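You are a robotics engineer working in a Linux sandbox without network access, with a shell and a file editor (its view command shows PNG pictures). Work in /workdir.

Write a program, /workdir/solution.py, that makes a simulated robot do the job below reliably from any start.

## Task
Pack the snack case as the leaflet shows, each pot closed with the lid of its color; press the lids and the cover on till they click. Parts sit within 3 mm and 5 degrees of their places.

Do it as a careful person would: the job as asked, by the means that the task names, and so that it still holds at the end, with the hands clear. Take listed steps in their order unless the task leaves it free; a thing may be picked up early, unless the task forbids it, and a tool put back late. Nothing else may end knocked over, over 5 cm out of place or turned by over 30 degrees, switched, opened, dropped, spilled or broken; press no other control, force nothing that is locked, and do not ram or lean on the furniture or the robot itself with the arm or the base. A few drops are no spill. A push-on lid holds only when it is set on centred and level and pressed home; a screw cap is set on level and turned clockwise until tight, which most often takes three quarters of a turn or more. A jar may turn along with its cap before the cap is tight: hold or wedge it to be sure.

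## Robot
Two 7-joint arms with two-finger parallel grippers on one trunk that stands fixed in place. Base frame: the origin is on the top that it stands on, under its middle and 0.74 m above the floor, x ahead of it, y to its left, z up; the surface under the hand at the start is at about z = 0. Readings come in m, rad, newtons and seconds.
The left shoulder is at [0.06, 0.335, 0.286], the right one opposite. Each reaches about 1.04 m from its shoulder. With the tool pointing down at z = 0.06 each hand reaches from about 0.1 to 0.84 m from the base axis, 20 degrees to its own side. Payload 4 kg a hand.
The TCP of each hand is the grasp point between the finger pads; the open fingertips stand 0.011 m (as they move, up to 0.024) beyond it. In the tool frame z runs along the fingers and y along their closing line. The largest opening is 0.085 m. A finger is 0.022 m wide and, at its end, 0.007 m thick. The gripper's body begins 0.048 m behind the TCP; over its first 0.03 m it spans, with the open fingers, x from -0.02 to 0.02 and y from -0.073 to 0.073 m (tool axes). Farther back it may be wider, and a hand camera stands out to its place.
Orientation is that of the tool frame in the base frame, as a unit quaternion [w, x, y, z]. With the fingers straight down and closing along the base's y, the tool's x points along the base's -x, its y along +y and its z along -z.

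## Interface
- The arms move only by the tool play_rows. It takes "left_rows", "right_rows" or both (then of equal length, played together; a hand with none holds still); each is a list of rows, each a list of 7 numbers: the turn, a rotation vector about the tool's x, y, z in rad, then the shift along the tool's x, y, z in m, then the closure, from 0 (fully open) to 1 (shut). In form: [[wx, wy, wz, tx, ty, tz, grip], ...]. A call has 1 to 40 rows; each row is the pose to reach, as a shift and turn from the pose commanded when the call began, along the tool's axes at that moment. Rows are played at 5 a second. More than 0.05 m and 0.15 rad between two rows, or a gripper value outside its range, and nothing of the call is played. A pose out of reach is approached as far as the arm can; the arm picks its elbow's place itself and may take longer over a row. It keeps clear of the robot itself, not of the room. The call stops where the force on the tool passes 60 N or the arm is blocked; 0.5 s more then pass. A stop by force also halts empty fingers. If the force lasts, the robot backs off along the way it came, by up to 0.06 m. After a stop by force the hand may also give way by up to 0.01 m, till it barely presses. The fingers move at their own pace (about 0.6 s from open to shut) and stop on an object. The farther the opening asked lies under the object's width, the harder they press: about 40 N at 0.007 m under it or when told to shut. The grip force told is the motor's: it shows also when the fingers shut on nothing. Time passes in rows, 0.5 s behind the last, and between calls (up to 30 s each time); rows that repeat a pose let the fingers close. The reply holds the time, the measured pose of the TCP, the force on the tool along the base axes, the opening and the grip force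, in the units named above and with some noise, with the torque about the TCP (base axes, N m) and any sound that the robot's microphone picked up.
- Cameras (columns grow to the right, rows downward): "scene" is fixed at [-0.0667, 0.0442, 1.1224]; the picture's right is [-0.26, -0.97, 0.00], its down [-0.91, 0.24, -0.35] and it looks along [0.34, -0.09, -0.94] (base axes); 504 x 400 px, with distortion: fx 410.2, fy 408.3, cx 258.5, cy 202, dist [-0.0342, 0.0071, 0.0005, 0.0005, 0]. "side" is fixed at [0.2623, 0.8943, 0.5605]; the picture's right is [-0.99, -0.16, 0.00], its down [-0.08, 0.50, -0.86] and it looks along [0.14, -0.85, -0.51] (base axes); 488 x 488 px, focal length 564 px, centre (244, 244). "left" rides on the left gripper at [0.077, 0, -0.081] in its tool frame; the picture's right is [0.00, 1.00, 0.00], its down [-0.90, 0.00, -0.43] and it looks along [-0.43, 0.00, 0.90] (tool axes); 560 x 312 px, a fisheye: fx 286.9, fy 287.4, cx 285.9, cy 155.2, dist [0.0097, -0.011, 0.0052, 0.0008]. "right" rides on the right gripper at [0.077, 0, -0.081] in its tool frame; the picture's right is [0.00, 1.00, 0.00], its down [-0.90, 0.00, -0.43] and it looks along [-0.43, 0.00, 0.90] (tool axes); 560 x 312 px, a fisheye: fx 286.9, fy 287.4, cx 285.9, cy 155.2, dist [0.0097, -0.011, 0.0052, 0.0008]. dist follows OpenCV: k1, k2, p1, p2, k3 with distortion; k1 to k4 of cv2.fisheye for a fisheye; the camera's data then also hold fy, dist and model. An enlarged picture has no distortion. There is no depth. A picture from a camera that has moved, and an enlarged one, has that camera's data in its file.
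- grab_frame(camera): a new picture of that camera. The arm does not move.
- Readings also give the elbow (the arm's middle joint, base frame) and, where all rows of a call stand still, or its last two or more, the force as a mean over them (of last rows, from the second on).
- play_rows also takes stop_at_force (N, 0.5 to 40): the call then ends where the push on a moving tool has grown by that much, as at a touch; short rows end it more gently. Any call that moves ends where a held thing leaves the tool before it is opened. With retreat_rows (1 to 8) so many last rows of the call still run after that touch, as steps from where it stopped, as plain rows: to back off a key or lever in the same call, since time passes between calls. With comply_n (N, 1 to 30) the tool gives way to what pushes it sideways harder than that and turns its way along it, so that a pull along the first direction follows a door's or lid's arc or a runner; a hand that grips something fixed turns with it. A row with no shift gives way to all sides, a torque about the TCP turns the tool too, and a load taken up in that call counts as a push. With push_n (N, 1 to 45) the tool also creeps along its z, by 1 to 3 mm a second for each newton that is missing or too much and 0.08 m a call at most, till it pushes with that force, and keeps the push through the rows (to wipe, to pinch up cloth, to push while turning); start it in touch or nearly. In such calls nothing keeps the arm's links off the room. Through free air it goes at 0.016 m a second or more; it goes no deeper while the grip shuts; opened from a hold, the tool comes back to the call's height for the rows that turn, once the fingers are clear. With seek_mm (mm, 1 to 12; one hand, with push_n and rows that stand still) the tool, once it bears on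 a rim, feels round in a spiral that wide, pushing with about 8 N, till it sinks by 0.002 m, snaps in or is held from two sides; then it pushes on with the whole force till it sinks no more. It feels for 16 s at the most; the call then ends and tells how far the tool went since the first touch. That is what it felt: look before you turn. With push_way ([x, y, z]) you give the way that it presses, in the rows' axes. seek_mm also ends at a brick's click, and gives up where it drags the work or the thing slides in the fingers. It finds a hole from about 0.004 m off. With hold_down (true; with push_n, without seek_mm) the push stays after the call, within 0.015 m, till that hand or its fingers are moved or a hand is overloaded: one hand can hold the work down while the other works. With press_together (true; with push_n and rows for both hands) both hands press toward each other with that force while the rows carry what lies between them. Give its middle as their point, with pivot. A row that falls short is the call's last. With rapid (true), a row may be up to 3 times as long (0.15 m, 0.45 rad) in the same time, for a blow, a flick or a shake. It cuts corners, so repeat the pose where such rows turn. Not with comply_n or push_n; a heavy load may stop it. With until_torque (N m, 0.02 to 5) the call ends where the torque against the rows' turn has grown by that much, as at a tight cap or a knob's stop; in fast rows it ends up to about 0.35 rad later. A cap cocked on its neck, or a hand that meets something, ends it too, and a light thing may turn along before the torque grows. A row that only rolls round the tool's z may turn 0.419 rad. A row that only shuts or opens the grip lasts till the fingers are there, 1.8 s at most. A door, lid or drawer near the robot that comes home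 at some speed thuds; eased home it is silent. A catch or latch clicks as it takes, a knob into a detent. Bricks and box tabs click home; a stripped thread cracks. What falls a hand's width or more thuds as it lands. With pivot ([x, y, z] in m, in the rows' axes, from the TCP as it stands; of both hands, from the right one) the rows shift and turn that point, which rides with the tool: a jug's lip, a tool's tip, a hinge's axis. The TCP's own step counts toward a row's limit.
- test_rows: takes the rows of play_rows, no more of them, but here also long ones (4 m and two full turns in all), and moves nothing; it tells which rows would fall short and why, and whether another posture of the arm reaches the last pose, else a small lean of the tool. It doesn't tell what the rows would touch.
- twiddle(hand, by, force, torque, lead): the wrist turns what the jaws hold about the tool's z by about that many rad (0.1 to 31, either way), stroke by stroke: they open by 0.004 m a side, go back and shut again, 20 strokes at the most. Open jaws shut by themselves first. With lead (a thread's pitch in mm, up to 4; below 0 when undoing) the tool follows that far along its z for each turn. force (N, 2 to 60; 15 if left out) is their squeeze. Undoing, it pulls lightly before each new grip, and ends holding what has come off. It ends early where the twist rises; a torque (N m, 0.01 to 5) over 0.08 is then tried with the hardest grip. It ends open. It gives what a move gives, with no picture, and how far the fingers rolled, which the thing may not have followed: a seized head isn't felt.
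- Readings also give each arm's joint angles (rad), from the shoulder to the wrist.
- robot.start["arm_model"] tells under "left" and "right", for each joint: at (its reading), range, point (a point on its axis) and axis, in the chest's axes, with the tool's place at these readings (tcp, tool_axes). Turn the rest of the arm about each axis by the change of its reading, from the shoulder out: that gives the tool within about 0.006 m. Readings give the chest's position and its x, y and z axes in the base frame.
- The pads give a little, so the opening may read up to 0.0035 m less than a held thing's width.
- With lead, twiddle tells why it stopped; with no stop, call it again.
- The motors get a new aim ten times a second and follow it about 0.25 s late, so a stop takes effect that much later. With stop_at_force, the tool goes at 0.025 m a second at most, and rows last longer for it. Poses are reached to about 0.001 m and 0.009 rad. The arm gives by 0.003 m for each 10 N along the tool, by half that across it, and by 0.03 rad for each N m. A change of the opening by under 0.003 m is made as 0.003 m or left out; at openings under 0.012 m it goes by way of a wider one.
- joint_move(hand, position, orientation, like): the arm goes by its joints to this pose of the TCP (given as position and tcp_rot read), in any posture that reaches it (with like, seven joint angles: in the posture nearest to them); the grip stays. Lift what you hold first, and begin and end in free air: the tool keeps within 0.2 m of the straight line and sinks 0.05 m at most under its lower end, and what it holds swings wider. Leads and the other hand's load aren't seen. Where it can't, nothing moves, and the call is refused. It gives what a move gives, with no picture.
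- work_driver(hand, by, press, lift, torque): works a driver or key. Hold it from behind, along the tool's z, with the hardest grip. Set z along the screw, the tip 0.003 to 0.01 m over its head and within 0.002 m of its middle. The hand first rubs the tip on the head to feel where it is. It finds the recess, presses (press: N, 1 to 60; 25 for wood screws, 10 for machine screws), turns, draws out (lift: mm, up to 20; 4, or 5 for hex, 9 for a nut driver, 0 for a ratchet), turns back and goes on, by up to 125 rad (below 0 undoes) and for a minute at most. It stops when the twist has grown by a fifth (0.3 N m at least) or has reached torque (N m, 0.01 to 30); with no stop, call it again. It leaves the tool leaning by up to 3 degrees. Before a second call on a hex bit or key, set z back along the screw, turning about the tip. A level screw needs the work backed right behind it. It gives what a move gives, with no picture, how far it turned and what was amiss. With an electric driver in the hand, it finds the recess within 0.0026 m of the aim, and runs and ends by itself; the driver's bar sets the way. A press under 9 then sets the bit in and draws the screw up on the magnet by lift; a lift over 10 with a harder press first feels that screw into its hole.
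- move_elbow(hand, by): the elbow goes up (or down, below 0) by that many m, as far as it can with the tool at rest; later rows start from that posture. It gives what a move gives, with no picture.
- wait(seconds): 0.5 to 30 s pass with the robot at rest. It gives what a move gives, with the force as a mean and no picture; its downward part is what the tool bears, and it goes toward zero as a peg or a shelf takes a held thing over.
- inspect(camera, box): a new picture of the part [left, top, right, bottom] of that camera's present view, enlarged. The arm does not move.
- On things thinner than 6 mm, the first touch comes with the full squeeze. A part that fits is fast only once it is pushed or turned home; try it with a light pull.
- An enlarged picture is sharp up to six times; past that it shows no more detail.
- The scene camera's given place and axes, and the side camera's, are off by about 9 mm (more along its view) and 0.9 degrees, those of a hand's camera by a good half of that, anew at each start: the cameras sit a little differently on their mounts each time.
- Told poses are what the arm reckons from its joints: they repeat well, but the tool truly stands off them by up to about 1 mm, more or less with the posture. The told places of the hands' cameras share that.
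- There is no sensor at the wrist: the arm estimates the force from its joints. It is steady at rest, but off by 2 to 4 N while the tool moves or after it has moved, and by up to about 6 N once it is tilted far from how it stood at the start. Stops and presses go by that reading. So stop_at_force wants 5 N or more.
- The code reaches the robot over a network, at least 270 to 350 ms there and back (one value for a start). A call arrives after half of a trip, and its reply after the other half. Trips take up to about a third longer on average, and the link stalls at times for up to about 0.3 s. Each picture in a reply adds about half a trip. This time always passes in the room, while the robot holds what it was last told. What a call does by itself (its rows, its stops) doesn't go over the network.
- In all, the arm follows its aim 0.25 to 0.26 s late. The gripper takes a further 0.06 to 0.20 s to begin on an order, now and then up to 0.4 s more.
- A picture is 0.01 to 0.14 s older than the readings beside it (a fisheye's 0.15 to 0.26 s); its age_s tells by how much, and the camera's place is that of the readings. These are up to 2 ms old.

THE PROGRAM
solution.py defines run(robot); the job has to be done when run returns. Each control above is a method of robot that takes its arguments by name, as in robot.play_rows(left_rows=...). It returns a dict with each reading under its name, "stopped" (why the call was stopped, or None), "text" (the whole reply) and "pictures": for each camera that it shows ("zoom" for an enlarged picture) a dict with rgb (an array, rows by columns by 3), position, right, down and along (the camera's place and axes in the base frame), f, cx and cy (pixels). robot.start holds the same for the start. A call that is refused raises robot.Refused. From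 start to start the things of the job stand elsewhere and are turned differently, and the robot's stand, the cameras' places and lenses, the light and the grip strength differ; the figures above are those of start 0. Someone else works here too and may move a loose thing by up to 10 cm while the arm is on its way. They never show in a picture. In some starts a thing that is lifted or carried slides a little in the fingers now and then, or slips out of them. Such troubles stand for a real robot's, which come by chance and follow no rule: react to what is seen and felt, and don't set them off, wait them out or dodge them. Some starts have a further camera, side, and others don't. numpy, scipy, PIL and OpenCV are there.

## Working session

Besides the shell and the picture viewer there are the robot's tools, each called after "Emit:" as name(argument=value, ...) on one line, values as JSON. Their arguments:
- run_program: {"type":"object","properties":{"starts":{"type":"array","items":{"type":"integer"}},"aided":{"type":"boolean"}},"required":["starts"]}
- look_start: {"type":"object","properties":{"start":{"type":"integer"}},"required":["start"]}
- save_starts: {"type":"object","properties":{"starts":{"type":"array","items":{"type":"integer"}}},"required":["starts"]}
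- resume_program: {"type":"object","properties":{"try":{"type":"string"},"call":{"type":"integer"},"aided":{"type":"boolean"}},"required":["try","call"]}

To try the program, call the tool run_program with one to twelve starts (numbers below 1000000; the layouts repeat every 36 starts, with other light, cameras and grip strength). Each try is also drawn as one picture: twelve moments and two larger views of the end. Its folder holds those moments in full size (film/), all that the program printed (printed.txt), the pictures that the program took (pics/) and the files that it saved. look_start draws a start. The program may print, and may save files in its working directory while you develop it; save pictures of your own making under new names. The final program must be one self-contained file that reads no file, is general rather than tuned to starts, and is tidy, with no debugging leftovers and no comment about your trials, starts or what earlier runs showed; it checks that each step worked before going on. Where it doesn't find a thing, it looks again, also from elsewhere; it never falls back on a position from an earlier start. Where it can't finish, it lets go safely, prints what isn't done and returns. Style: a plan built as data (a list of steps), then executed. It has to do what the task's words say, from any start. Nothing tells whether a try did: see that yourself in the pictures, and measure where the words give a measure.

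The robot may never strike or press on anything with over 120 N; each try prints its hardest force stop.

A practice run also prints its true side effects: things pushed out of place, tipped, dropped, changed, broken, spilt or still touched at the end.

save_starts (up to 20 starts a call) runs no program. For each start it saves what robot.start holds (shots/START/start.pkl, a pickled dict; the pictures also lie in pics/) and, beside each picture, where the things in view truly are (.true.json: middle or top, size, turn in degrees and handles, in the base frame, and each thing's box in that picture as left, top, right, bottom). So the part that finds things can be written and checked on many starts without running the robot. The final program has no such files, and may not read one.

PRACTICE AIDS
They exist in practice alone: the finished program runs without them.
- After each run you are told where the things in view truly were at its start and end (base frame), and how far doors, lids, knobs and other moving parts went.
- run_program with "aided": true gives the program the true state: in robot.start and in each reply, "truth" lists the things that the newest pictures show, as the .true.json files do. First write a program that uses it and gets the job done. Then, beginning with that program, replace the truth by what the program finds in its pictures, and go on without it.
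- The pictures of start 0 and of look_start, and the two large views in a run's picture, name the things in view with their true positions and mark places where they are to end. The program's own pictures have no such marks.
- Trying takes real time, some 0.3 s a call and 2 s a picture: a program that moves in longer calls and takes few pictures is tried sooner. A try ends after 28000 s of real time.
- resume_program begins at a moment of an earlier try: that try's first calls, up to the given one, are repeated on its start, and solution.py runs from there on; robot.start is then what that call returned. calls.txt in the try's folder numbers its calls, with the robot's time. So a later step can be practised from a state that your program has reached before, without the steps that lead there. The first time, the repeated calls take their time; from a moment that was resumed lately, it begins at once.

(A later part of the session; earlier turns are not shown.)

```bash
cd /workdir && cat src/e_scene.py
```

```text
# ---------------------------------------------------------------------------------
# Knowing where things are
# ---------------------------------------------------------------------------------

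LOOKOUTS = [(0.36, 0.58), (0.43, 0.35), (0.38, 0.10)]     # of the left hand; the right one's are mirrored
SEARCH_SPOTS = [(x, side * y) for x, y in ((0.4, 0.0), (0.2, 0.15), (0.4, 0.3), (0.15, 0.45), (0.6, 0.4), (0.35, 0.6))
                for side in (1, -1)]
SEEN, FOUND = 0.18, 0.24    # least scores of a thing where it is expected, and of one that turns up
SOLID = prism(radius=2.0, top=0.08)     # stands for all low things that are not found yet


def is_round(thing):
    return thing.kind in SECTIONS


class Scene:
    """The two arms, and where their cameras have seen the things."""

    def __init__(self, robot):
        self.arms = [Arm(robot, hand) for hand in SHOULDERS]
        self.world = {}
        self.missing = {}   # things that are gone, with the places where they were last

    def other(self, arm):
        return self.arms[arm is self.arms[0]]

    def solids(self, *but):
        return np.vstack([solids_of(thing, where) for thing, where in self.world.items() if thing not in but]
                         or [SOLID])

    def obstacles(self, arm):
        """All that an arm has to keep clear of on its way."""
        return np.vstack([self.solids(), ROBOT_SOLIDS, self.other(arm).solids()])

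    def contents(self):
        """The things in and on the case, with their poses in its frame."""
        case = self.world[CASE]
        return {thing: inverse(case) @ where for thing, where in self.world.items()
                if thing.kind in STYLES and outside(CASE, case, where[None, :3, 3])[0] < 0}

    def move_case(self, where):
        self.world.update({thing: where @ place for thing, place in self.contents().items()})
        self.world[CASE] = where

    def park(self, arm):
        if distance(arm.tool, arm.rest) > 0.02:
            arm.travel(arm.rest, self.obstacles(arm))

    def lose(self, thing):
        self.missing[thing] = self.world[thing] if thing is CASE else self.world.pop(thing)
        raise Setback(f"the {thing.name} is not where it was")

    def aim_camera(self, arm, target, span, leans, heading_cost):
        """Bring a hand's camera to look at a point from `span` away; tells whether it got there."""
        sight = unit(arm.camera[:3, 2] - 0.1 * arm.camera[:3, 1])
        lens = pose(-arm.camera[:3, 3] - span * sight)
        angles = list(itertools.product(np.arange(24) * math.pi / 12, leans))
        tools = np.array([tool_pose(target, yaw, lean) @ lens for yaw, lean in angles])
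        solids = self.obstacles(arm)
        costs = (ease(arm.hand, tools, arm.balls(), solids) + [heading_cost(yaw) for yaw, _ in angles]
                 + 2 * np.linalg.norm(tools[:, :3, 3] - SHOULDERS[arm.hand], axis=1))
        for index in np.argsort(costs)[:min(6, np.isfinite(costs).sum())]:
            path = arm.route(tools[index], solids)
            if path:
                arm.follow(path)
                return True
        return False

    def look_over(self, spot, turn=0.0):
        """A view from above on a place, by the nearer hand that reaches it; or None."""
        for arm in sorted(self.arms, key=lambda arm: np.linalg.norm(arm.tool[:2, 3] - spot[:2])):
            self.park(self.other(arm))
            heading = tool_angles(arm.tool)[0] + turn
            if self.aim_camera(arm, (*spot[:2], 0.02), 0.3, (0.35, 0.0), lambda yaw: abs(wrap(yaw - heading))):
                return arm.look()
        return None

    def survey(self):
        """Look the table over with both hands, calibrate their cameras and find all things."""
        self.park(self.arms[1])
        views = []
        for arm in self.arms:
            views += self.calibrated(arm, self.sweep(arm))
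            self.park(arm)
        self.move_case(fit(CASE, views, self.world[CASE], (0.004, 0.004, 0, 0, 0, 0.02)).where)
        self.find_leaflet(views)
        for thing in [*DIVIDERS, *TRAYS[::-1], COVER, *SMALL_THINGS]:
            if not self.spot(thing, views) and thing.kind != "tray":
                self.search(thing, SEARCH_SPOTS, views)

    def sweep(self, arm):
        """Views of a hand's side of the table."""
        side = np.sign(SHOULDERS[arm.hand][1])
        shots = []
        for x, y in LOOKOUTS:
            arm.travel(tool_pose((x, side * y, 0.27), -side * math.pi / 2), self.obstacles(arm))
            shots.append((arm.picture(), finger_blocks(arm.tool, arm.width)))
        arm.gains = white_balance([picture for picture, _ in shots])
        return [View(picture, arm.mount, arm.gains, blocks) for picture, blocks in shots]

    def calibrated(self, arm, views):
        """The views and four more around the case, with the camera's true seat worked out from them."""
        if CASE not in self.world:
            if not self.spot(CASE, views, least=0.05):
                self.search(CASE, SEARCH_SPOTS, views, least=0.05)
            self.find_leaflet(views)
        middle = self.world[CASE][:3, 3]
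        heading = math.atan2(*(middle - SHOULDERS[arm.hand])[1::-1])
        tools = [tool_pose(middle + 0.14 * UP, heading + (quarter + 0.5) * math.pi / 2) for quarter in range(4)]
        for index in np.argsort(posture(arm.hand, tools)[1])[::-1 if arm.twist > math.pi else 1]:
            path = arm.route(tools[index], self.obstacles(arm))
            if path:
                arm.follow(path)
                views = [*views, arm.look()]
        arm.mount, self.world[CASE] = calibrate(views, self.world[CASE])
        if fit(CASE, views, self.world[CASE], (0.001, 0.001, 0, 0, 0, 0)).score < FOUND:
            raise Setback(f"the {arm.hand} camera's views of the case do not agree")
        return views

    def find_leaflet(self, views):
        """The leaflet stands behind the case and faces the robot."""
        blocks = blocks_in(self.world, LEAFLET)
        where = upright(self.world[CASE][:3, 3] + (0.28, 0, 0), -math.pi / 2)
        for spread in (0.06, 0.015):
            where = fit(LEAFLET, views, where, (spread, spread, 0, 0, 0, spread), blocks).where
        self.world[LEAFLET] = where

    def spot(self, thing, views, area=True, least=FOUND):
        """Note a thing's place if the views show it."""
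        if thing is TRAYS[1]:
            area = np.linalg.norm(MAP - self.world[LONG_DIVIDER][:3, 3], axis=-1) < 0.14
        moved_along = self.contents() if thing is CASE and CASE in self.world else ()
        others = {other: where for other, where in self.world.items() if other not in moved_along}
        found = [one for one in candidates(thing, views, others, area) if one.score > least and one.points > 30]
        if found and thing is CASE and CASE in self.world:
            self.move_case(found[0].where)
        elif found:
            self.world[thing] = found[0].where
        return bool(found)

    def search(self, thing, spots, views=(), least=FOUND):
        """Look at one spot after the other till a thing is found."""
        for spot in spots:
            view = self.look_over(np.array(spot), turn=math.pi / 2 * bool(views))
            if view:
                views = [*views, view]
                if self.spot(thing, views, least=least):
                    return
        raise Setback(f"the {thing.name} is nowhere to be seen")

    def find_missing(self):
        for thing, last in list(self.missing.items()):
            spots = sorted(SEARCH_SPOTS, key=lambda spot: np.linalg.norm(spot - last[:2, 3]))
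            self.search(thing, [last[:2, 3]] * 2 + spots)
            del self.missing[thing]

    def sight(self, thing, view, spread, blocks=(), axes=np.eye(3)):
        """Fit a thing near its known pose."""
        spread = np.array(spread) * [1, 1, 1, 1, 1, not is_round(thing)]
        return fit(thing, [view], self.world[thing], spread, [*blocks_in(self.world, thing), *blocks], axes)

    def measure(self, thing, view, reach):
        """Renew the pose of a thing that has to be in view."""
        sighting = self.sight(thing, view, (reach, reach, 0, 0, 0, min(0.3, 2 * reach / thing.size[0])))
        if sighting.score < SEEN:
            self.lose(thing)
        self.world[thing] = sighting.where

    def sight_case(self, view, blocks=(), height_spread=0.0):
        """Where a view shows the case, going also by the dividers in it; or None."""
        riders = [(thing, place) for thing, place in self.contents().items() if thing.kind == "divider"]
        blocks = [*blocks_in(self.world), *blocks]
        for reach in (0.003, 0.012):
            sighting = fit(CASE, [view], self.world[CASE], (reach, reach, height_spread, 0, 0, 5 * reach),
                           blocks, riders=riders)
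            if sighting.score > FOUND and sighting.points > 50:
                return sighting.where
        return None

    def measure_case(self, view, blocks=(), needed=True):
        where = self.sight_case(view, blocks)
        if where is not None:
            self.move_case(where)
        elif needed:
            self.lose(CASE)
```

```bash
cd /workdir && cat src/f_job.py
```

```text
# ---------------------------------------------------------------------------------
# Packing
# ---------------------------------------------------------------------------------

TRIES = 8           # of one step
CLOSE = 0.0018      # a thing is left this near to its seat
PUSHES = (15, 25, 35, 45)


def stray(thing, where, seat):
    """How far a thing's ends lie from where its seat has them: level, and in height."""
    ends = np.outer((-1, 1), (0 if is_round(thing) else thing.size[0] / 2, 0, 0))
    misses = min((apply(where, ends) - apply(seat, way) for way in (ends, ends[::-1])), key=np.linalg.norm)
    return np.linalg.norm(misses[:, :2], axis=1).max(), np.abs(misses[:, 2]).max()


class Packer(Scene):
    """Carries out the steps of the plan."""

    def __init__(self, robot):
        super().__init__(robot)
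        self.closed = set()     # the lids and the cover that have clicked
        self.turn = np.eye(4)   # of the chosen seat from the step's own

    def holder(self):
        return next((arm for arm in self.arms if arm.load), None)

    def seat(self, step):
        return self.world[step.support] @ upright(step.seat, step.turn)

    def in_effect(self, step):
        """A closed pot is known and handled by its lid."""
        lid = LIDS.get(step.thing.colour)
        if step.thing.kind == "pot" and lid in self.closed:
            return Step(lid, CASE, (*step.seat[:2], FLOOR + LID_SEAT))
        return step

    def sits(self, step, slack=0.0):
        if step.thing not in self.world or step.support not in self.world:
            return False
        level, height = stray(step.thing, self.world[step.thing], self.seat(step))
        return level < CLOSE + slack + 0.0007 * step.clicks and height < (0.009 if step.clicks else 0.003)

    def is_done(self, step, slack=0.0):
        return step.thing in self.closed if step.clicks else self.sits(self.in_effect(step), slack)

    def carry_out(self, step):
        """Work at a step till it is seen to be done, whatever state it is in."""
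        for _ in range(TRIES):
            try:
                self.find_missing()
                self.advance(self.in_effect(step))
            except Setback as setback:
                print(f"{step.thing.name}: {setback}")
                self.regroup()
            if self.is_done(step):
                return
        raise Setback(f"the {step.thing.name} would not go into its place")

    def advance(self, step):
        if not self.holder() and not self.sits(step):
            self.take(step)
        if self.holder():
            self.put(self.holder(), step)
        if step.clicks and step.thing not in self.closed and self.sits(step):
            self.press(step)

    def regroup(self):
        """After a setback: note what has left the fingers, and raise the hands."""
        for arm in self.arms:
            if arm.load and not arm.holds():
                self.missing[arm.load] = arm.held
                arm.load = None
            if arm.tool[2, 3] < 0.11:
                arm.glide(shifted(arm.tool, UP * (0.12 - arm.tool[2, 3])))

    # Taking

    def approach(self, step):
        """Choose a grasp, and bring its hand over the thing."""
        thing, where = step.thing, self.world[step.thing]
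        beneath = [other for other in (step.support, POTS.get(thing.colour)) if other and other.kind == "pot"]
        for grasp in grasps(thing, where, equal_seats(thing, self.seat(step)), self.solids(thing, *beneath))[:30]:
            arm = next(arm for arm in self.arms if arm.hand == grasp.hand)
            self.park(self.other(arm))
            arm.opening = grip_width(thing) + 2 * STYLES[thing.kind].gaps[0]
            tool = where @ inverse(grasp.grip)
            path = arm.route(shifted(tool, UP * HOVER), self.obstacles(arm), then=[tool])
            if path:
                arm.follow(path)
                self.turn = inverse(self.seat(step)) @ grasp.seat
                return arm, grasp.grip
        raise Setback("no hand can take it")

    def take(self, step):
        thing, style = step.thing, STYLES[step.thing.kind]
        planned = self.world[thing]
        arm, grip = self.approach(step)
        self.measure(thing, arm.look(), 0.004 if thing.kind == "divider" else 0.012)
        if stray(thing, self.world[thing], planned)[0] > 0.007:
            raise Setback("it has shifted")
        tool = self.world[thing] @ inverse(grip)
        if not arm.play(paced([arm.tool, shifted(tool, UP * HOVER * 0.8), tool], 0.01, 0.1), stop_at_force=8):
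            arm.glide(shifted(tool, UP * HOVER))
            self.lose(thing)
        self.measure(thing, arm.look(), 0.004)
        off = (inverse(arm.tool) @ self.world[thing] - grip)[:3, 3]
        if np.linalg.norm(off) > 0.003:
            raise Setback("it is not between the fingers")
        arm.set_opening(max(0, grip_width(thing) - (BRITTLE_SQUEEZE if thing is CRACKERS else style.squeeze)))
        arm.load, arm.grip = thing, shifted(grip, off * (1, 0, 1))
        if not arm.holds():
            arm.load = None
            arm.set_opening(grip_width(thing) + 2 * style.gaps[0])
            self.lose(thing)
        del self.world[thing]
        self.move(arm, shifted(arm.tool, UP * (style.carry - arm.held[2, 3])))

    # Putting

    def move(self, arm, goal, step=0.02, **options):
        """Go straight with a load; tells whether the tool got there."""
        arrived = arm.glide(goal, step, **options)
        if not arm.holds():
            raise Setback("it has slipped out")
        return arrived

    def over_seat(self, arm, step, height):
        """The tool pose that holds the load so high over its seat."""
        return shifted(self.seat(step) @ self.turn, UP * height) @ inverse(arm.grip)

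    def post_watcher(self, arm, step):
        """Set the other hand's camera to see the load from the side."""
        watcher, seat = self.other(arm), self.seat(step)
        watcher.opening = FULL_OPENING
        for span in (0.32, 0.38):
            if self.aim_camera(watcher, (*seat[:2, 3], 0.065), span, (-0.2, -0.4),
                               lambda yaw: 3 * abs(math.cos(yaw - yaw_of(seat)))):
                return watcher
        raise Setback("the other hand cannot look at it")

    def measure_load(self, arm, step, watcher, resting=False):
        """Renew the grip and the seat from what the cameras show; tells how far the load is off."""
        thing, view = arm.load, arm.look()
        if not arm.holds():
            raise Setback("it has slipped out")
        held, axes = arm.held, arm.tool[:3, :3]
        self.measure_case(view, blocks_of(thing, held), needed=held[2, 3] > STYLES[thing.kind].carry - 0.01)
        blocks = blocks_in(self.world)
        if step.support is not CASE:
            support = self.sight(step.support, view, (0.008, 0.008, 0, 0, 0, 0), blocks_of(thing, held))
            if support.score > FOUND and support.points > 40:
                self.world[step.support] = support.where
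        if watcher:
            own = fit(thing, [view], held, (0, 0.001, 0, 0, 0, 0.006), blocks, axes)
            held = self.watch(arm, watcher, own.where if own.score > SEEN else held)
        elif resting and thing.kind != "lid":
            held = shifted(held, UP * (FLOOR - held[2, 3]))
            level = upright((0, 0, 0), tool_angles(arm.tool)[0])[:3, :3]
            sighting = fit(thing, [view], held, (0.012, 0.0015, 0, 0, 0, 0), blocks, level)
            held = sighting.where if sighting.score > SEEN else held
        else:
            firm, slid = (fit(thing, [view], held, (along, 0.001, down, 0, 0, 0), blocks, axes)
                          for along, down in ((0.0005, 0.0005), (0.012, 0.007)))
            held = slid.where if slid.score > max(SEEN, firm.score + 0.03) else held
        arm.grip = inverse(arm.tool) @ held
        return stray(thing, held, self.seat(step))

    def watch(self, arm, watcher, held):
        """Where the watcher sees the load, going by the case in the same view."""
        view = watcher.look()
        blocks = [*finger_blocks(arm.tool, arm.width), *body_blocks(arm.tool)]
        case = self.sight_case(view, [*blocks, *blocks_of(arm.load, held)], height_spread=0.003)
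        if case is None:
            self.lose(CASE)
        view.camera = self.world[CASE] @ inverse(case) @ view.camera
        blocks += blocks_in(self.world)
        sightings = [fit(arm.load, [view], held, (reach, 0, reach, 0, 20 * reach, 0), blocks, arm.tool[:3, :3])
                     for reach in (0.003, 0.012)]
        best = max(sightings, key=lambda sighting: sighting.score)
        if best.score < SEEN:
            raise Setback("it does not show in the fingers")
        return best.where

    def put(self, arm, step):
        thing, style = step.thing, STYLES[step.thing.kind]
        arm.travel(self.over_seat(arm, step, style.carry - self.seat(step)[2, 3]), self.obstacles(arm))
        watcher = self.post_watcher(arm, step) if style.watched else None
        self.measure_load(arm, step, watcher)
        clicks = arm.clicks
        for _ in range(4):
            self.line_up(arm, step, watcher)
            depth = 0.003 if thing.kind == "divider" else 0.0 if step.clicks else 0.0015
            self.move(arm, self.over_seat(arm, step, -depth), 0.003, stop_at_force=6)
            if arm.clicks > clicks:
                break
            level, height = self.measure_load(arm, step, watcher, resting=True)
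            if level < 0.0015 + 0.0005 * style.watched and height < (0.009 if step.clicks else 0.002):
                break
            self.move(arm, shifted(arm.tool, UP * max(0, self.seat(step)[2, 3] + style.clear - arm.held[2, 3])))
        else:
            raise Setback("it does not settle in its seat")
        self.world[thing], arm.load = arm.held, None
        arm.set_opening(grip_width(thing) + 2 * style.gaps[1])
        arm.glide(shifted(arm.tool, UP * HOVER))
        if step.clicks and arm.clicks > clicks:
            self.note_click(step)
        self.check(arm, step)

    def line_up(self, arm, step, watcher):
        """Bring the load to just over its seat."""
        style = STYLES[step.thing.kind]
        for _ in range(3):
            height = max(arm.held[2, 3] - self.seat(step)[2, 3], style.clear)
            goal = self.over_seat(arm, step, style.clear)
            path = paced([arm.tool, self.over_seat(arm, step, height), goal], 0.005, 0.05)
            if not arm.play(path + [goal], stop_at_force=6):
                raise Setback("something is in its way")
            if not (style.watched or step.clicks):
                return
            level, height = self.measure_load(arm, step, watcher)
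            if level < 0.0008 and abs(height - style.clear) < 0.002:
                return

    def check(self, arm, step):
        """See where a thing has come to rest."""
        thing, view = step.thing, arm.look()
        self.measure_case(view)
        if thing.kind == "divider":
            spread = (0, 0.003, 0, 0, 0, 0.02)
        elif step.clicks or thing.kind == "lid":
            spread = (0.012, 0.012, 0.002, 0, 0, 0.05)
        else:
            spread = (0.015, 0.015, 0, 0, 0, 0.3)
        sighting = self.sight(thing, view, spread, axes=self.world[thing][:3, :3])
        if sighting.score < SEEN:
            self.lose(thing)
        self.world[thing] = sighting.where

    # Pressing

    def press(self, step):
        """Press a lid or the cover home with the shut fingers."""
        thing = step.thing
        arm = min(self.arms, key=lambda arm: distance(arm.tool, self.world[thing]))
        top = self.seat(step)[:3, 3] + UP * (thing.size[2] + tip_reach(0))
        top[:2] = self.world[thing][:2, 3]
        yaw, lean = tool_angles(arm.tool)
        tools = [tool_pose(top, yaw, way) for way in (0, lean / 2, lean)]
        tool = next((tool for tool in tools if posture(arm.hand, [tool])[0][0] > 0.003), tools[-1])
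        arm.opening = 0.0
        arm.travel(shifted(tool, UP * 0.02), self.obstacles(arm))
        arm.glide(shifted(tool, UP * 0.002), 0.004, stop_at_force=6)
        clicks = arm.clicks
        for force in PUSHES:
            arm.play([arm.aim] * 5, push_n=force, push_way=(-UP @ arm.tool[:3, :3]).tolist())
            if arm.clicks > clicks:
                break
        arm.glide(shifted(arm.aim, UP * 0.04))
        arm.opening = 0.06
        arm.glide(shifted(tool, UP * (HOVER - 0.02)))
        if arm.clicks > clicks:
            self.note_click(step)
        self.check(arm, step)
        if arm.clicks == clicks:
            self.take(step)

    def note_click(self, step):
        self.closed.add(step.thing)
        self.world[step.thing] = upright((*self.world[step.thing][:2, 3], self.seat(step)[2, 3]),
                                         yaw_of(self.world[step.thing]))
        if step.support is not CASE:
            del self.world[step.support]

    # Beginning and end

    def review(self, steps):
        """Look at the packed case once more, and do again what is out of place."""
        view = self.look_over(self.world[CASE][:3, 3])
        if view:
            self.measure_case(view)
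            for thing in self.contents().keys() & SMALL_THINGS:
                sighting = self.sight(thing, view, (0.01, 0.01, 0, 0, 0, 0.2))
                if sighting.score > SEEN:
                    self.world[thing] = sighting.where
        for step in steps:
            if not self.is_done(step, slack=0.0005):
                self.carry_out(step)

    def clear_hands(self):
        """Set down what is still held, and bring both hands away."""
        arm = self.holder()
        if arm:
            arm.glide(shifted(arm.tool, -UP * arm.held[2, 3]), 0.004, stop_at_force=6)
            thing, arm.load = arm.load, None
            arm.set_opening(grip_width(thing) + 2 * STYLES[thing.kind].gaps[1])
        self.regroup()
        for arm in self.arms:
            with contextlib.suppress(Setback):
                self.park(arm)


def run(robot):
    packer = Packer(robot)
    done = 0
    try:
        packer.survey()
        for step in PLAN:
            if step.thing is COVER:
                packer.review(PLAN[:done])
            packer.carry_out(step)
            done += 1
    except (Setback, robot.Refused) as trouble:
        print(f"Stopped: {trouble}.")
    packer.clear_hands()
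    for step in PLAN[done:]:
        print(f"Not done: the {step.thing.name} is not in its place.")
```

```bash
cd /workdir && cat dev/hook.py dev/tw.py dev/build.sh dev/show.sh dev/ed.py dev/rp.py dev/vt.py dev/v3.py dev/t_plan.py dev/r3.py; ls runs shots | head -80; grep -n "def test\|^def \|^class " src/f_job.py | head -0
```

```text
# ======== development hooks ========
import json,time,sys,pickle,traceback
_real_run=run
class _Rec:
    def __init__(s,robot): s.r=robot; s.start=robot.start; s.Refused=robot.Refused; s.log=[('start',{},s.strip(robot.start))]; s.T=robot.start.get('truth',[]); s.t=0; s.n=0
    def strip(s,r):
        r=dict(r); r['pictures']={k:{a:b for a,b in p.items() if a!='rgb'} for k,p in r.get('pictures',{}).items()}; return r
    def __getattr__(s,name):
        def call(**k):
            s.n+=1
            try: r=getattr(s.r,name)(**k)
            except s.Refused as e: s.log.append((name,k,str(e))); print('   refused',name,str(e)[:150]); raise
            s.log.append((name,k,s.strip(r))); s.t=r.get('t',s.t)
            if name=='grab_frame': s.T=r.get('truth',[])
            ex=[l[:110] for l in r['text'].split('\n') if l.startswith(('stopped','heard')) or 'out of reach' in l]
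            if ex and name!='test_rows': print(f'   [{s.n}]',' | '.join(ex).replace('the force on the tool changed by as much as was asked','touch')[:100])
            return r
        return call
def _true(th,near):
    c=[o for o in REC.T if TRUE_NAMES.get(o['name']) is th or (o['name']=='short divider' and th in SHORT_DIVIDERS)]
    if not c: return None
    o=min(c,key=lambda o:distance(true_pose(o,th),near)); return true_pose(o,th),o
def _cmp(th,w,rel=None):
    t=_true(th,w)
    if t is None: return 'unseen'
    T=t[0]; c=_true(CASE,w)
    if rel is not None and c: T=rel@inverse(c[0])@T
    d=1000*(middle_of(th,w)-middle_of(th,T)); y=0 if is_round(th) else math.degrees(wrap(yaw_of(w)-yaw_of(T),math.pi))
    return f"{'!!' if np.linalg.norm(d)>2.6 else ''}e({d[0]:.1f},{d[1]:.1f},{d[2]:.1f},{y:.1f}) tilt {math.degrees(tilt_of(w)):.0f}/{t[1]['tilt']}"
_fit=fit; SC=[]
def fit(*a,**k):
    s=_fit(*a,**k); SC.append(f'{a[0].kind[:2]}{100*s.score:.0f}/{s.points}')
    if FITHOOK: FITHOOK(s,*a,**k)
    return s
FITHOOK=None
def _wrap(cls,name,after,before=None):
    f=getattr(cls,name)
    def g(self,*a,**k):
        if before: print(f'[{REC.n}] {REC.t:.0f}s',before(self,*a,**k))
        if after: SC.clear()
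        r=f(self,*a,**k)
        if after: print(f'  [{REC.n}] {name}',after(self,r,*a,**k),' '.join(SC[-7:]))
        return r
    setattr(cls,name,g)
_wrap(Packer,'carry_out',None,lambda s,st:'== '+st.thing.name)
_wrap(Packer,'regroup',None,lambda s:'!! regroup '+' '.join(SC[-5:]))
_wrap(Packer,'review',None,lambda s,st:'== review')
_wrap(Scene,'spot',lambda s,r,th,*a,**k:(SC.sort(key=lambda x:-int(x[2:].split('/')[0])),SC.__delitem__(slice(2,None)),f"{th.name} {r and np.round(s.world[th][:3,3],3)}")[2])
_wrap(Scene,'aim_camera',lambda s,r,arm,*a,**k:f"{r} {arm.hand} {np.round(arm.tool[:3,3],2)} {np.round(tool_angles(arm.tool),2)}")
_wrap(Packer,'approach',lambda s,r,st:f"{r[0].hand} {np.round(tool_angles(r[0].tool),2)} {np.round(1000*inverse(r[1])[:3,3])}")
_wrap(Scene,'measure',lambda s,r,th,*a:_cmp(th,s.world[th]))
_wrap(Packer,'measure_load',lambda s,r,arm,st,*a,**k:f"{'R' if k else ''} stray {1000*r[0]:.1f} {1000*r[1]:.1f} "+_cmp(arm.load,arm.held,s.world[CASE]))
_wrap(Packer,'check',lambda s,r,arm,st:("stray %.1f %.1f "%tuple(1000*np.array(stray(st.thing,s.world[st.thing],s.seat(st)))) if st.support in s.world else '')+_cmp(st.thing,s.world[st.thing],s.world[CASE]))
def run(robot):
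    global REC
    REC=_Rec(robot); t=time.time(); old=sys.stdout; np.set_printoptions(suppress=True)
    live=type(robot).__name__!='Replay'
    if live: sys.stdout=open('out.txt','w')
    try: _real_run(REC)
    except Exception: print('!! ERROR',traceback.format_exc())
    if live:
        sys.stdout.close(); sys.stdout=old; pickle.dump(REC.log,open('rec.pkl','wb'))
        print(''.join(l for l in open('out.txt') if l.startswith(('Stopped','!! ERR'))),'real',round(time.time()-t))
TRAY=TRAYS[0]
TRUE_NAMES={'snack case':CASE,'leaflet':LEAFLET,'snack case cover':COVER,'long divider':LONG_DIVIDER,'raisin box':RAISINS,'mini cracker pack':CRACKERS,'oat bite pack':OAT_BITE}
for _c in POTS: TRUE_NAMES[f'{_c} dip pot']=POTS[_c]; TRUE_NAMES[f'{_c} dip pot lid']=LIDS[_c]
def true_pose(o,th): return upright([*o['centre'][:2],o['centre'][2]-th.size[2]/2],math.radians(o['yaw']))
def true_world(T):
    W={}
    for o in T:
        th=TRUE_NAMES.get(o['name'])
        if o['name']=='white tray':
            th=TRAYS[o['size'][1]>0.3]; W[th]=upright([*o['centre'][:2],0],math.radians(o['yaw'])); continue
        if th: W[th]=true_pose(o,th)
    sh=sorted([o for o in T if o['name']=='short divider'],key=lambda o:-o['centre'][0])
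    for th,o in zip(SHORT_DIVIDERS,sh): W[th]=true_pose(o,th)
    return W
#!/bin/bash
# build.sh dev|final
cd /workdir; F="src/a_base.py src/b_vision.py src/c_arm.py src/d_grasp.py src/e_scene.py src/f_job.py"
if [ "$1" = final ]; then cat $F > solution.py; else cat $F dev/tw.py dev/hook.py > solution.py; fi
python3 -m py_compile solution.py && wc -l solution.py
#!/bin/bash
# show.sh run pattern nlines
grep -v ' spot ' /workdir/runs/$1/out.txt | sed 's/measure_load/ML/; s/stopped in row.*touch.*/touch/; s/ tilt 0\/0//; s/-0\.0\b/0/g; s/\b0\.0\b/0/g' | grep -m1 -A$3 -- "$2" | cut -c1-125
def sub(path, old, new):
    path='/workdir/'+path
    s=open(path).read(); assert s.count(old)==1,(path,old,s.count(old)); open(path,'w').write(s.replace(old,new))
def between(path, a, b, new):
    path='/workdir/'+path
    s=open(path).read(); assert s.count(a)==1,(a,s.count(a)); i=s.index(a); j=s.index(b,i+1) if b else len(s); open(path,'w').write(s[:i]+new+s[j:])
"""Replay a recorded try: replay(run, until, hook, live=False)"""
import sys,glob,os,pickle,json,io,contextlib,types,cv2,numpy as np
sys.path.insert(0,'/workdir/dev'); from mont import mont
np.set_printoptions(suppress=True,precision=1,linewidth=200)
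class Stop(BaseException): pass
class Replay:
    class Refused(Exception): pass
    def __init__(s,run,until):
        s.d=glob.glob(f'/workdir/runs/{run}')[0]; s.L=pickle.load(open(s.d+'/rec.pkl','rb')); s.i=0; s.until=until; s.start=s.L[0][2]
        s.files=sorted([f for f in glob.glob(s.d+'/pics/*.png') if not os.path.basename(f).startswith('000')],key=lambda f:int(os.path.basename(f).split('_')[0])); s.k=0
    def __getattr__(s,name):
        def call(**k):
            s.i+=1
            if s.i>s.until or s.i>=len(s.L): raise Stop
            n,_,r=s.L[s.i]
            if n!=name: print('DIVERGED at',s.i,n,name,file=sys.stderr); raise Stop
            if isinstance(r,str): raise s.Refused(r)
            if r.get('pictures'):
                r=dict(r,pictures={c:dict(p,rgb=cv2.imread(s.files[s.k])[...,::-1].copy()) for c,p in r['pictures'].items()}); s.k+=1
            return r
        return call
def module(path):
    m=types.ModuleType('sol'); sys.modules['sol']=m; exec(compile(open(path).read(),path,'exec'),m.__dict__); return m
def current():
    m=types.ModuleType('cur'); sys.modules['cur']=m
    exec(''.join(open(f).read() for f in sorted(glob.glob('/workdir/src/*.py')))+open('/workdir/dev/tw.py').read(),m.__dict__); return m
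def fits(run,until=10**9):
    """All fits of a try, with plain data: cached."""
    d=glob.glob(f'/workdir/runs/{run}')[0]; c=d+'/fits.pkl'
    if os.path.exists(c): return pickle.load(open(c,'rb'))
    R=Replay(run,until); m=module(R.d+'/solution.py'); F=[]
    init=m.View.__init__
    def vinit(self,picture,mount,gains,blocks): init(self,picture,mount,gains,blocks); self.src=dict(file=R.files[[i for i,f in enumerate(KEYS) if f is picture['rgb']][0]],pic={k:v for k,v in picture.items() if k!='rgb'},gains=gains,blocks=blocks)
    KEYS=[]; pic=m.Arm.picture
    def apic(self): p=pic(self); KEYS.append(p['rgb']); return p
    m.View.__init__=vinit; m.Arm.picture=apic
    def hook(s,thing,views,guess,spread,blocks=(),axes=np.eye(3),riders=()):
        F.append(dict(n=R.i,by=sys._getframe(2).f_code.co_name+'/'+sys._getframe(3).f_code.co_name,thing=thing.name,views=[dict(v.src,camera=v.camera.copy()) for v in views],guess=guess,spread=spread,blocks=list(blocks),axes=axes,riders=[(t.name,p) for t,p in riders],where=s.where,score=s.score,points=s.points,truth=m.REC.T))
    m.FITHOOK=hook
    try:
        with contextlib.redirect_stdout(io.StringIO()): m.run(R)
    except Stop: pass
    pickle.dump(F,open(c,'wb')); return F
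M=current(); BYNAME={t.name:t for t in [M.CASE,M.LEAFLET,M.COVER,*M.TRAYS,*M.DIVIDERS,*M.SMALL_THINGS]}
def view(v):
    V=M.View(dict(v['pic'],rgb=cv2.imread(v['file'])[...,::-1]),np.eye(4),v['gains'],v['blocks']); V.camera=v['camera']; return V
def refit(f,**k):
    a=dict(guess=f['guess'],spread=f['spread'],blocks=f['blocks'],axes=f['axes'],riders=[(BYNAME[n],p) for n,p in f['riders']]); a.update(k)
    return M.fit(BYNAME[f['thing']],[view(v) for v in f['views']],**a)
def draw(fs,sc=2,crop=None,wheres=None):
    V=view(fs[0]['views'][0]); im=cv2.resize((V.rgb[...,::-1]*255).astype(np.uint8),None,fx=sc,fy=sc,interpolation=cv2.INTER_CUBIC)
    for j,f in enumerate(fs):
        V=view(f['views'][0]); w0=wheres[j] if wheres else f['where']
        for th,w in [(BYNAME[f['thing']],w0)]+[(BYNAME[n],w0@p) for n,p in f['riders']]:
            P,t,o,c=M.outline(th,w,V.eye); seen=V.sees(P,f['blocks'])
            for uv,s,k in zip((V.project(P)+0.5)*sc-0.5,seen,c):
                if np.abs(uv).max()<3000 and s: cv2.circle(im,(int(uv[0]*16),int(uv[1]*16)),12,(0,255,0) if k else (255,0,255),-1,cv2.LINE_AA,4)
    if crop: im=im[crop[1]*sc:crop[3]*sc,crop[0]*sc:crop[2]*sc].copy()
    cv2.putText(im,f"{fs[0]['n']} "+' '.join(f"{f['score']:.2f}" for f in fs),(4,14),0,0.5,(0,0,255),1); return im
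def true(f,th=None):
    th=th or BYNAME[f['thing']]; c=[o for o in f['truth'] if M.TRUE_NAMES.get(o['name']) is th or (o['name']=='short divider' and th in M.SHORT_DIVIDERS)]
    return min((M.true_pose(o,th) for o in c),key=lambda p:M.distance(p,f['where'])) if c else None
import sys,glob,os,pickle,time; sys.path.insert(0,'/workdir/dev')
exec(''.join(open(f'/workdir/{f}').read() for f in('src/a_base.py','src/b_vision.py','src/c_arm.py','dev/tw.py')))
from data import *; from mont import mont
np.set_printoptions(suppress=True,precision=1,linewidth=200)
RUNS=sorted(os.path.basename(r) for r in glob.glob('/workdir/runs/01[36]_*'))
_c=json.load(open('/workdir/start0/pics/000_left.json'))
def _cam(p): return np.vstack([np.transpose([p[k] for k in('right','down','along','position')]),[0,0,0,1]])
_a=math.atan2(0.43,0.903); MOUNT=np.array([[0,-math.cos(_a),-math.sin(_a),0.077],[1,0,0,0],[0,-math.sin(_a),math.cos(_a),-0.081],[0,0,0,1]])
def toolof(l): return _cam(json.load(open(l['file'][:-4]+'.json')))@inverse(MOUNT)
def mkview(l,mount=np.eye(4),gains=np.ones(3)): return View(picture(l),mount,gains,finger_blocks(toolof(l),l['w']))
def draw(view,things,blocks=(),sc=1,label=''):
    im=cv2.resize((view.rgb[...,::-1]*255).astype(np.uint8),None,fx=sc,fy=sc,interpolation=cv2.INTER_CUBIC)
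    for th,w in things:
        P,t,o,c=outline(th,w,view.eye); seen=view.sees(P,blocks)
        for uv,s,k in zip((view.project(P)+0.5)*sc-0.5,seen,c):
            if np.abs(uv).max()<3000: cv2.circle(im,(int(uv[0]*16),int(uv[1]*16)),12,((0,255,0) if k else (0,255,255)) if s else (0,0,255),-1,cv2.LINE_AA,4)
    cv2.putText(im,label,(4,14),0,0.5,(0,0,255),1); return im
def err(a,b,period=math.pi): return np.r_[1000*(a[:3,3]-b[:3,3]),np.degrees(wrap(yaw_of(a)-yaw_of(b),period))]
def cal(run):
    L=load(run); out={}
    for h in('left','right'):
        ls=[l for l in L if l.get('hand')==h and l['tag'] in('survey','calib')]
        g=white_balance([picture(l) for l in ls]); V=[mkview(l,gains=g) for l in ls]
        T=true_world([o for l in ls for o in l['truth']])[CASE]
        best=candidates(CASE,V,{})[0]
        m,w=calibrate(V,best.where); s=fit(CASE,V,w,(0.003,0.003,0,0,0,0.02))
        per=[err(fit(CASE,[v],w,(0.003,0.003,0.003,0,0,0.02)).where,w) for v,l in zip(V,ls) if l['tag']=='calib']
        print(run,h[0],'coarse',err(best.where,T),round(best.score,2),'mount',1000*m[:3,3],1000*turn_of(m),'case',err(w,T),round(s.score,2),'per-view rms',np.sqrt(np.mean(np.square(per),0)))
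        out[h]=(m,g)
    return out
if __name__=='__main__':
    t=time.time(); pickle.dump({r:cal(r) for r in RUNS},open('/workdir/dev/cal.pkl','wb')); print(time.time()-t)
from vt import *
C=pickle.load(open('/workdir/dev/cal.pkl','rb'))
def test(run):
    L=load(run); ls=[l for l in L if l['tag'] in('survey','calib')]
    V=[mkview(l,*C[run][l['hand']]) for l in ls]; T=true_world([o for l in ls for o in l['truth']])
    T.update({k:v for k,v in true_world(ls[-5]['truth']).items() if k in SHORT_DIVIDERS}); W={}; o=run[2:3]+run[9:]; t=time.time()
    for th in [CASE,LEAFLET,*DIVIDERS,*TRAYS[::-1],COVER,*SMALL_THINGS]:
        if th is LEAFLET: c=[fit(th,V,upright(W[CASE][:3,3]+(0.285,0,0),-math.pi/2),(0.06,0.06,0,0,0,0.06),blocks_in(W))]; c=[fit(th,V,c[0].where,(0.015,0.015,0,0,0,0.03),blocks_in(W))]
        else: c=candidates(th,V,W,np.linalg.norm(MAP-W[LONG_DIVIDER][:3,3],axis=-1)<0.14 if th is TRAYS[1] else True)
        if c: W[th]=c[0].where
        if th not in T: o+=' |  ?'; continue
        refs=[T[k] for k in SHORT_DIVIDERS] if th in SHORT_DIVIDERS else [T[th]]
        e=lambda s:min(distance(s.where,r) for r in refs)
        yok=lambda s:th.kind!='pack' or abs(err(s.where,T[th],2*math.pi)[3])<10
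        good=[s for s in c if e(s)<(0.006 if th is not LEAFLET else 0.02) and yok(s)]; bad=[s for s in c if e(s)>0.012 or not yok(s)]
        o+=f" |{'*' if not good or c[0] is not good[0] else ' '}{100*good[0].score if good else 0:2.0f}/{100*bad[0].score if bad else 0:2.0f} {1000*e(good[0]) if good else 9:.0f}"
    return o+f' {time.time()-t:.0f}s'
if __name__=='__main__':
    from multiprocessing import Pool
    print('case leaf long s1 s2 trayR trayL cover potB Y R lidB Y R oat crack rais')
    for o in Pool(2).imap(test,RUNS[:10]+RUNS[11:13]): print(o)
import sys,time; sys.path.insert(0,'/workdir/dev')
exec(''.join(open(f'/workdir/{f}').read() for f in('src/a_base.py','src/c_arm.py','src/d_grasp.py','dev/tw.py')))
from truth import truth
for s in range(36):
    W=true_world(truth(s)); out=[]; t=time.time()
    if LEAFLET not in W: W[LEAFLET]=upright([0.635,W[CASE][1,3],0],-np.pi/2)
    for st in PLAN:
        th=st.thing; seat=W[st.support]@upright(st.seat,st.turn)
        sol=np.vstack([solids_of(k,v) for k,v in W.items() if k is not th and (k is not st.support or k is CASE)])
        G=grasps(th,W[th],equal_seats(th,seat),sol)
        if G:
            g=G[0]; tool=W[th]@inverse(g.grip); out.append(f"{g.hand[0]}{tool_angles(tool)[1]:+.1f}/{1000*(inverse(g.grip)[2,3]-tip_reach(grip_width(th))):2.0f}"+(f"@{1000*abs(inverse(g.grip)[0,3]):2.0f}" if th.kind=='divider' else ''))
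        else: out.append('  NONE   ')
        W[th]=seat
    print(f'{s:2d}',' '.join(o.replace('+0.0','    ').replace('-0.0','    ') for o in out),f'{time.time()-t:.0f}s')
from rp import *
from multiprocessing import Pool
def nominal(f):
    out=[]
    for n,p in f['riders']:
        st=min(M.PLAN[:3],key=lambda s:M.distance(M.upright(s.seat),p)); out.append((st.thing,M.upright(st.seat,st.turn)))
    return out
def one(run):
    R=[]
    for f in fits(run):
        if f['thing']=='snack case' and f['by'].startswith('sight_case') and f['spread'][0]<0.005:
            T=true(f)
            if T is None: continue
            z=f['views'][0]['camera'][2,3]; k='watch' if 'watch' in f['by'] else 'low' if z<0.15 else 'high'
            for tag,w,s,n in [('old',f['where'],f['score'],f['points'])]+[(t,*vars(refit(f,riders=r)).values()) for t,r in(('bare',[]),('nom',nominal(f)))]:
                R.append((k,tag,np.r_[1000*(w-T)[:3,3],np.degrees(M.wrap(M.yaw_of(w)-M.yaw_of(T),np.pi))],s,n,run[9:]+':'+str(f['n'])))
    return R
if __name__=='__main__':
    R=sum(Pool(2).map(one,sys.argv[1:]),[])
    for k in sorted({r[:2] for r in R}):
        rr=[r for r in R if r[:2]==k]; E=np.array([r[2] for r in rr]); S=np.array([r[3] for r in rr]); bad=np.linalg.norm(E[:,:2],axis=1)>2.2
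        print(*k,len(rr),'mean',E.mean(0),'sd',E.std(0).round(2).tolist(),'score',np.quantile(S,[0,.05,.5]).round(2).tolist(),'pts',min(r[4] for r in rr),'bad',bad.sum(),[r[5] for r,b in zip(rr,bad) if b][:4])
runs:
003_start0
004_start0
005_start0
006_start0
007_start0
008_start0
009_start0
010_start1
010_start3
010_start4
010_start5
010_start6
010_start7
011_start1
011_start4
012_start1
013_start1
013_start10
013_start11
013_start3
013_start4
013_start5
013_start6
013_start7
013_start8
013_start9
014_start0
015_start0
015_start3
015_start4
015_start9
016_start1
016_start12
016_start13
016_start3
016_start4
016_start6
016_start7
016_start9
017_start1
017_start3
017_start4
017_start6
018_start3
019_start1
019_start3
019_start4
019_start6

shots:
0
1
10
11
12
13
14
15
16
17
18
19
2
20
21
22
23
24
25
26
27
28
29
3
30
31
32
33
34
```

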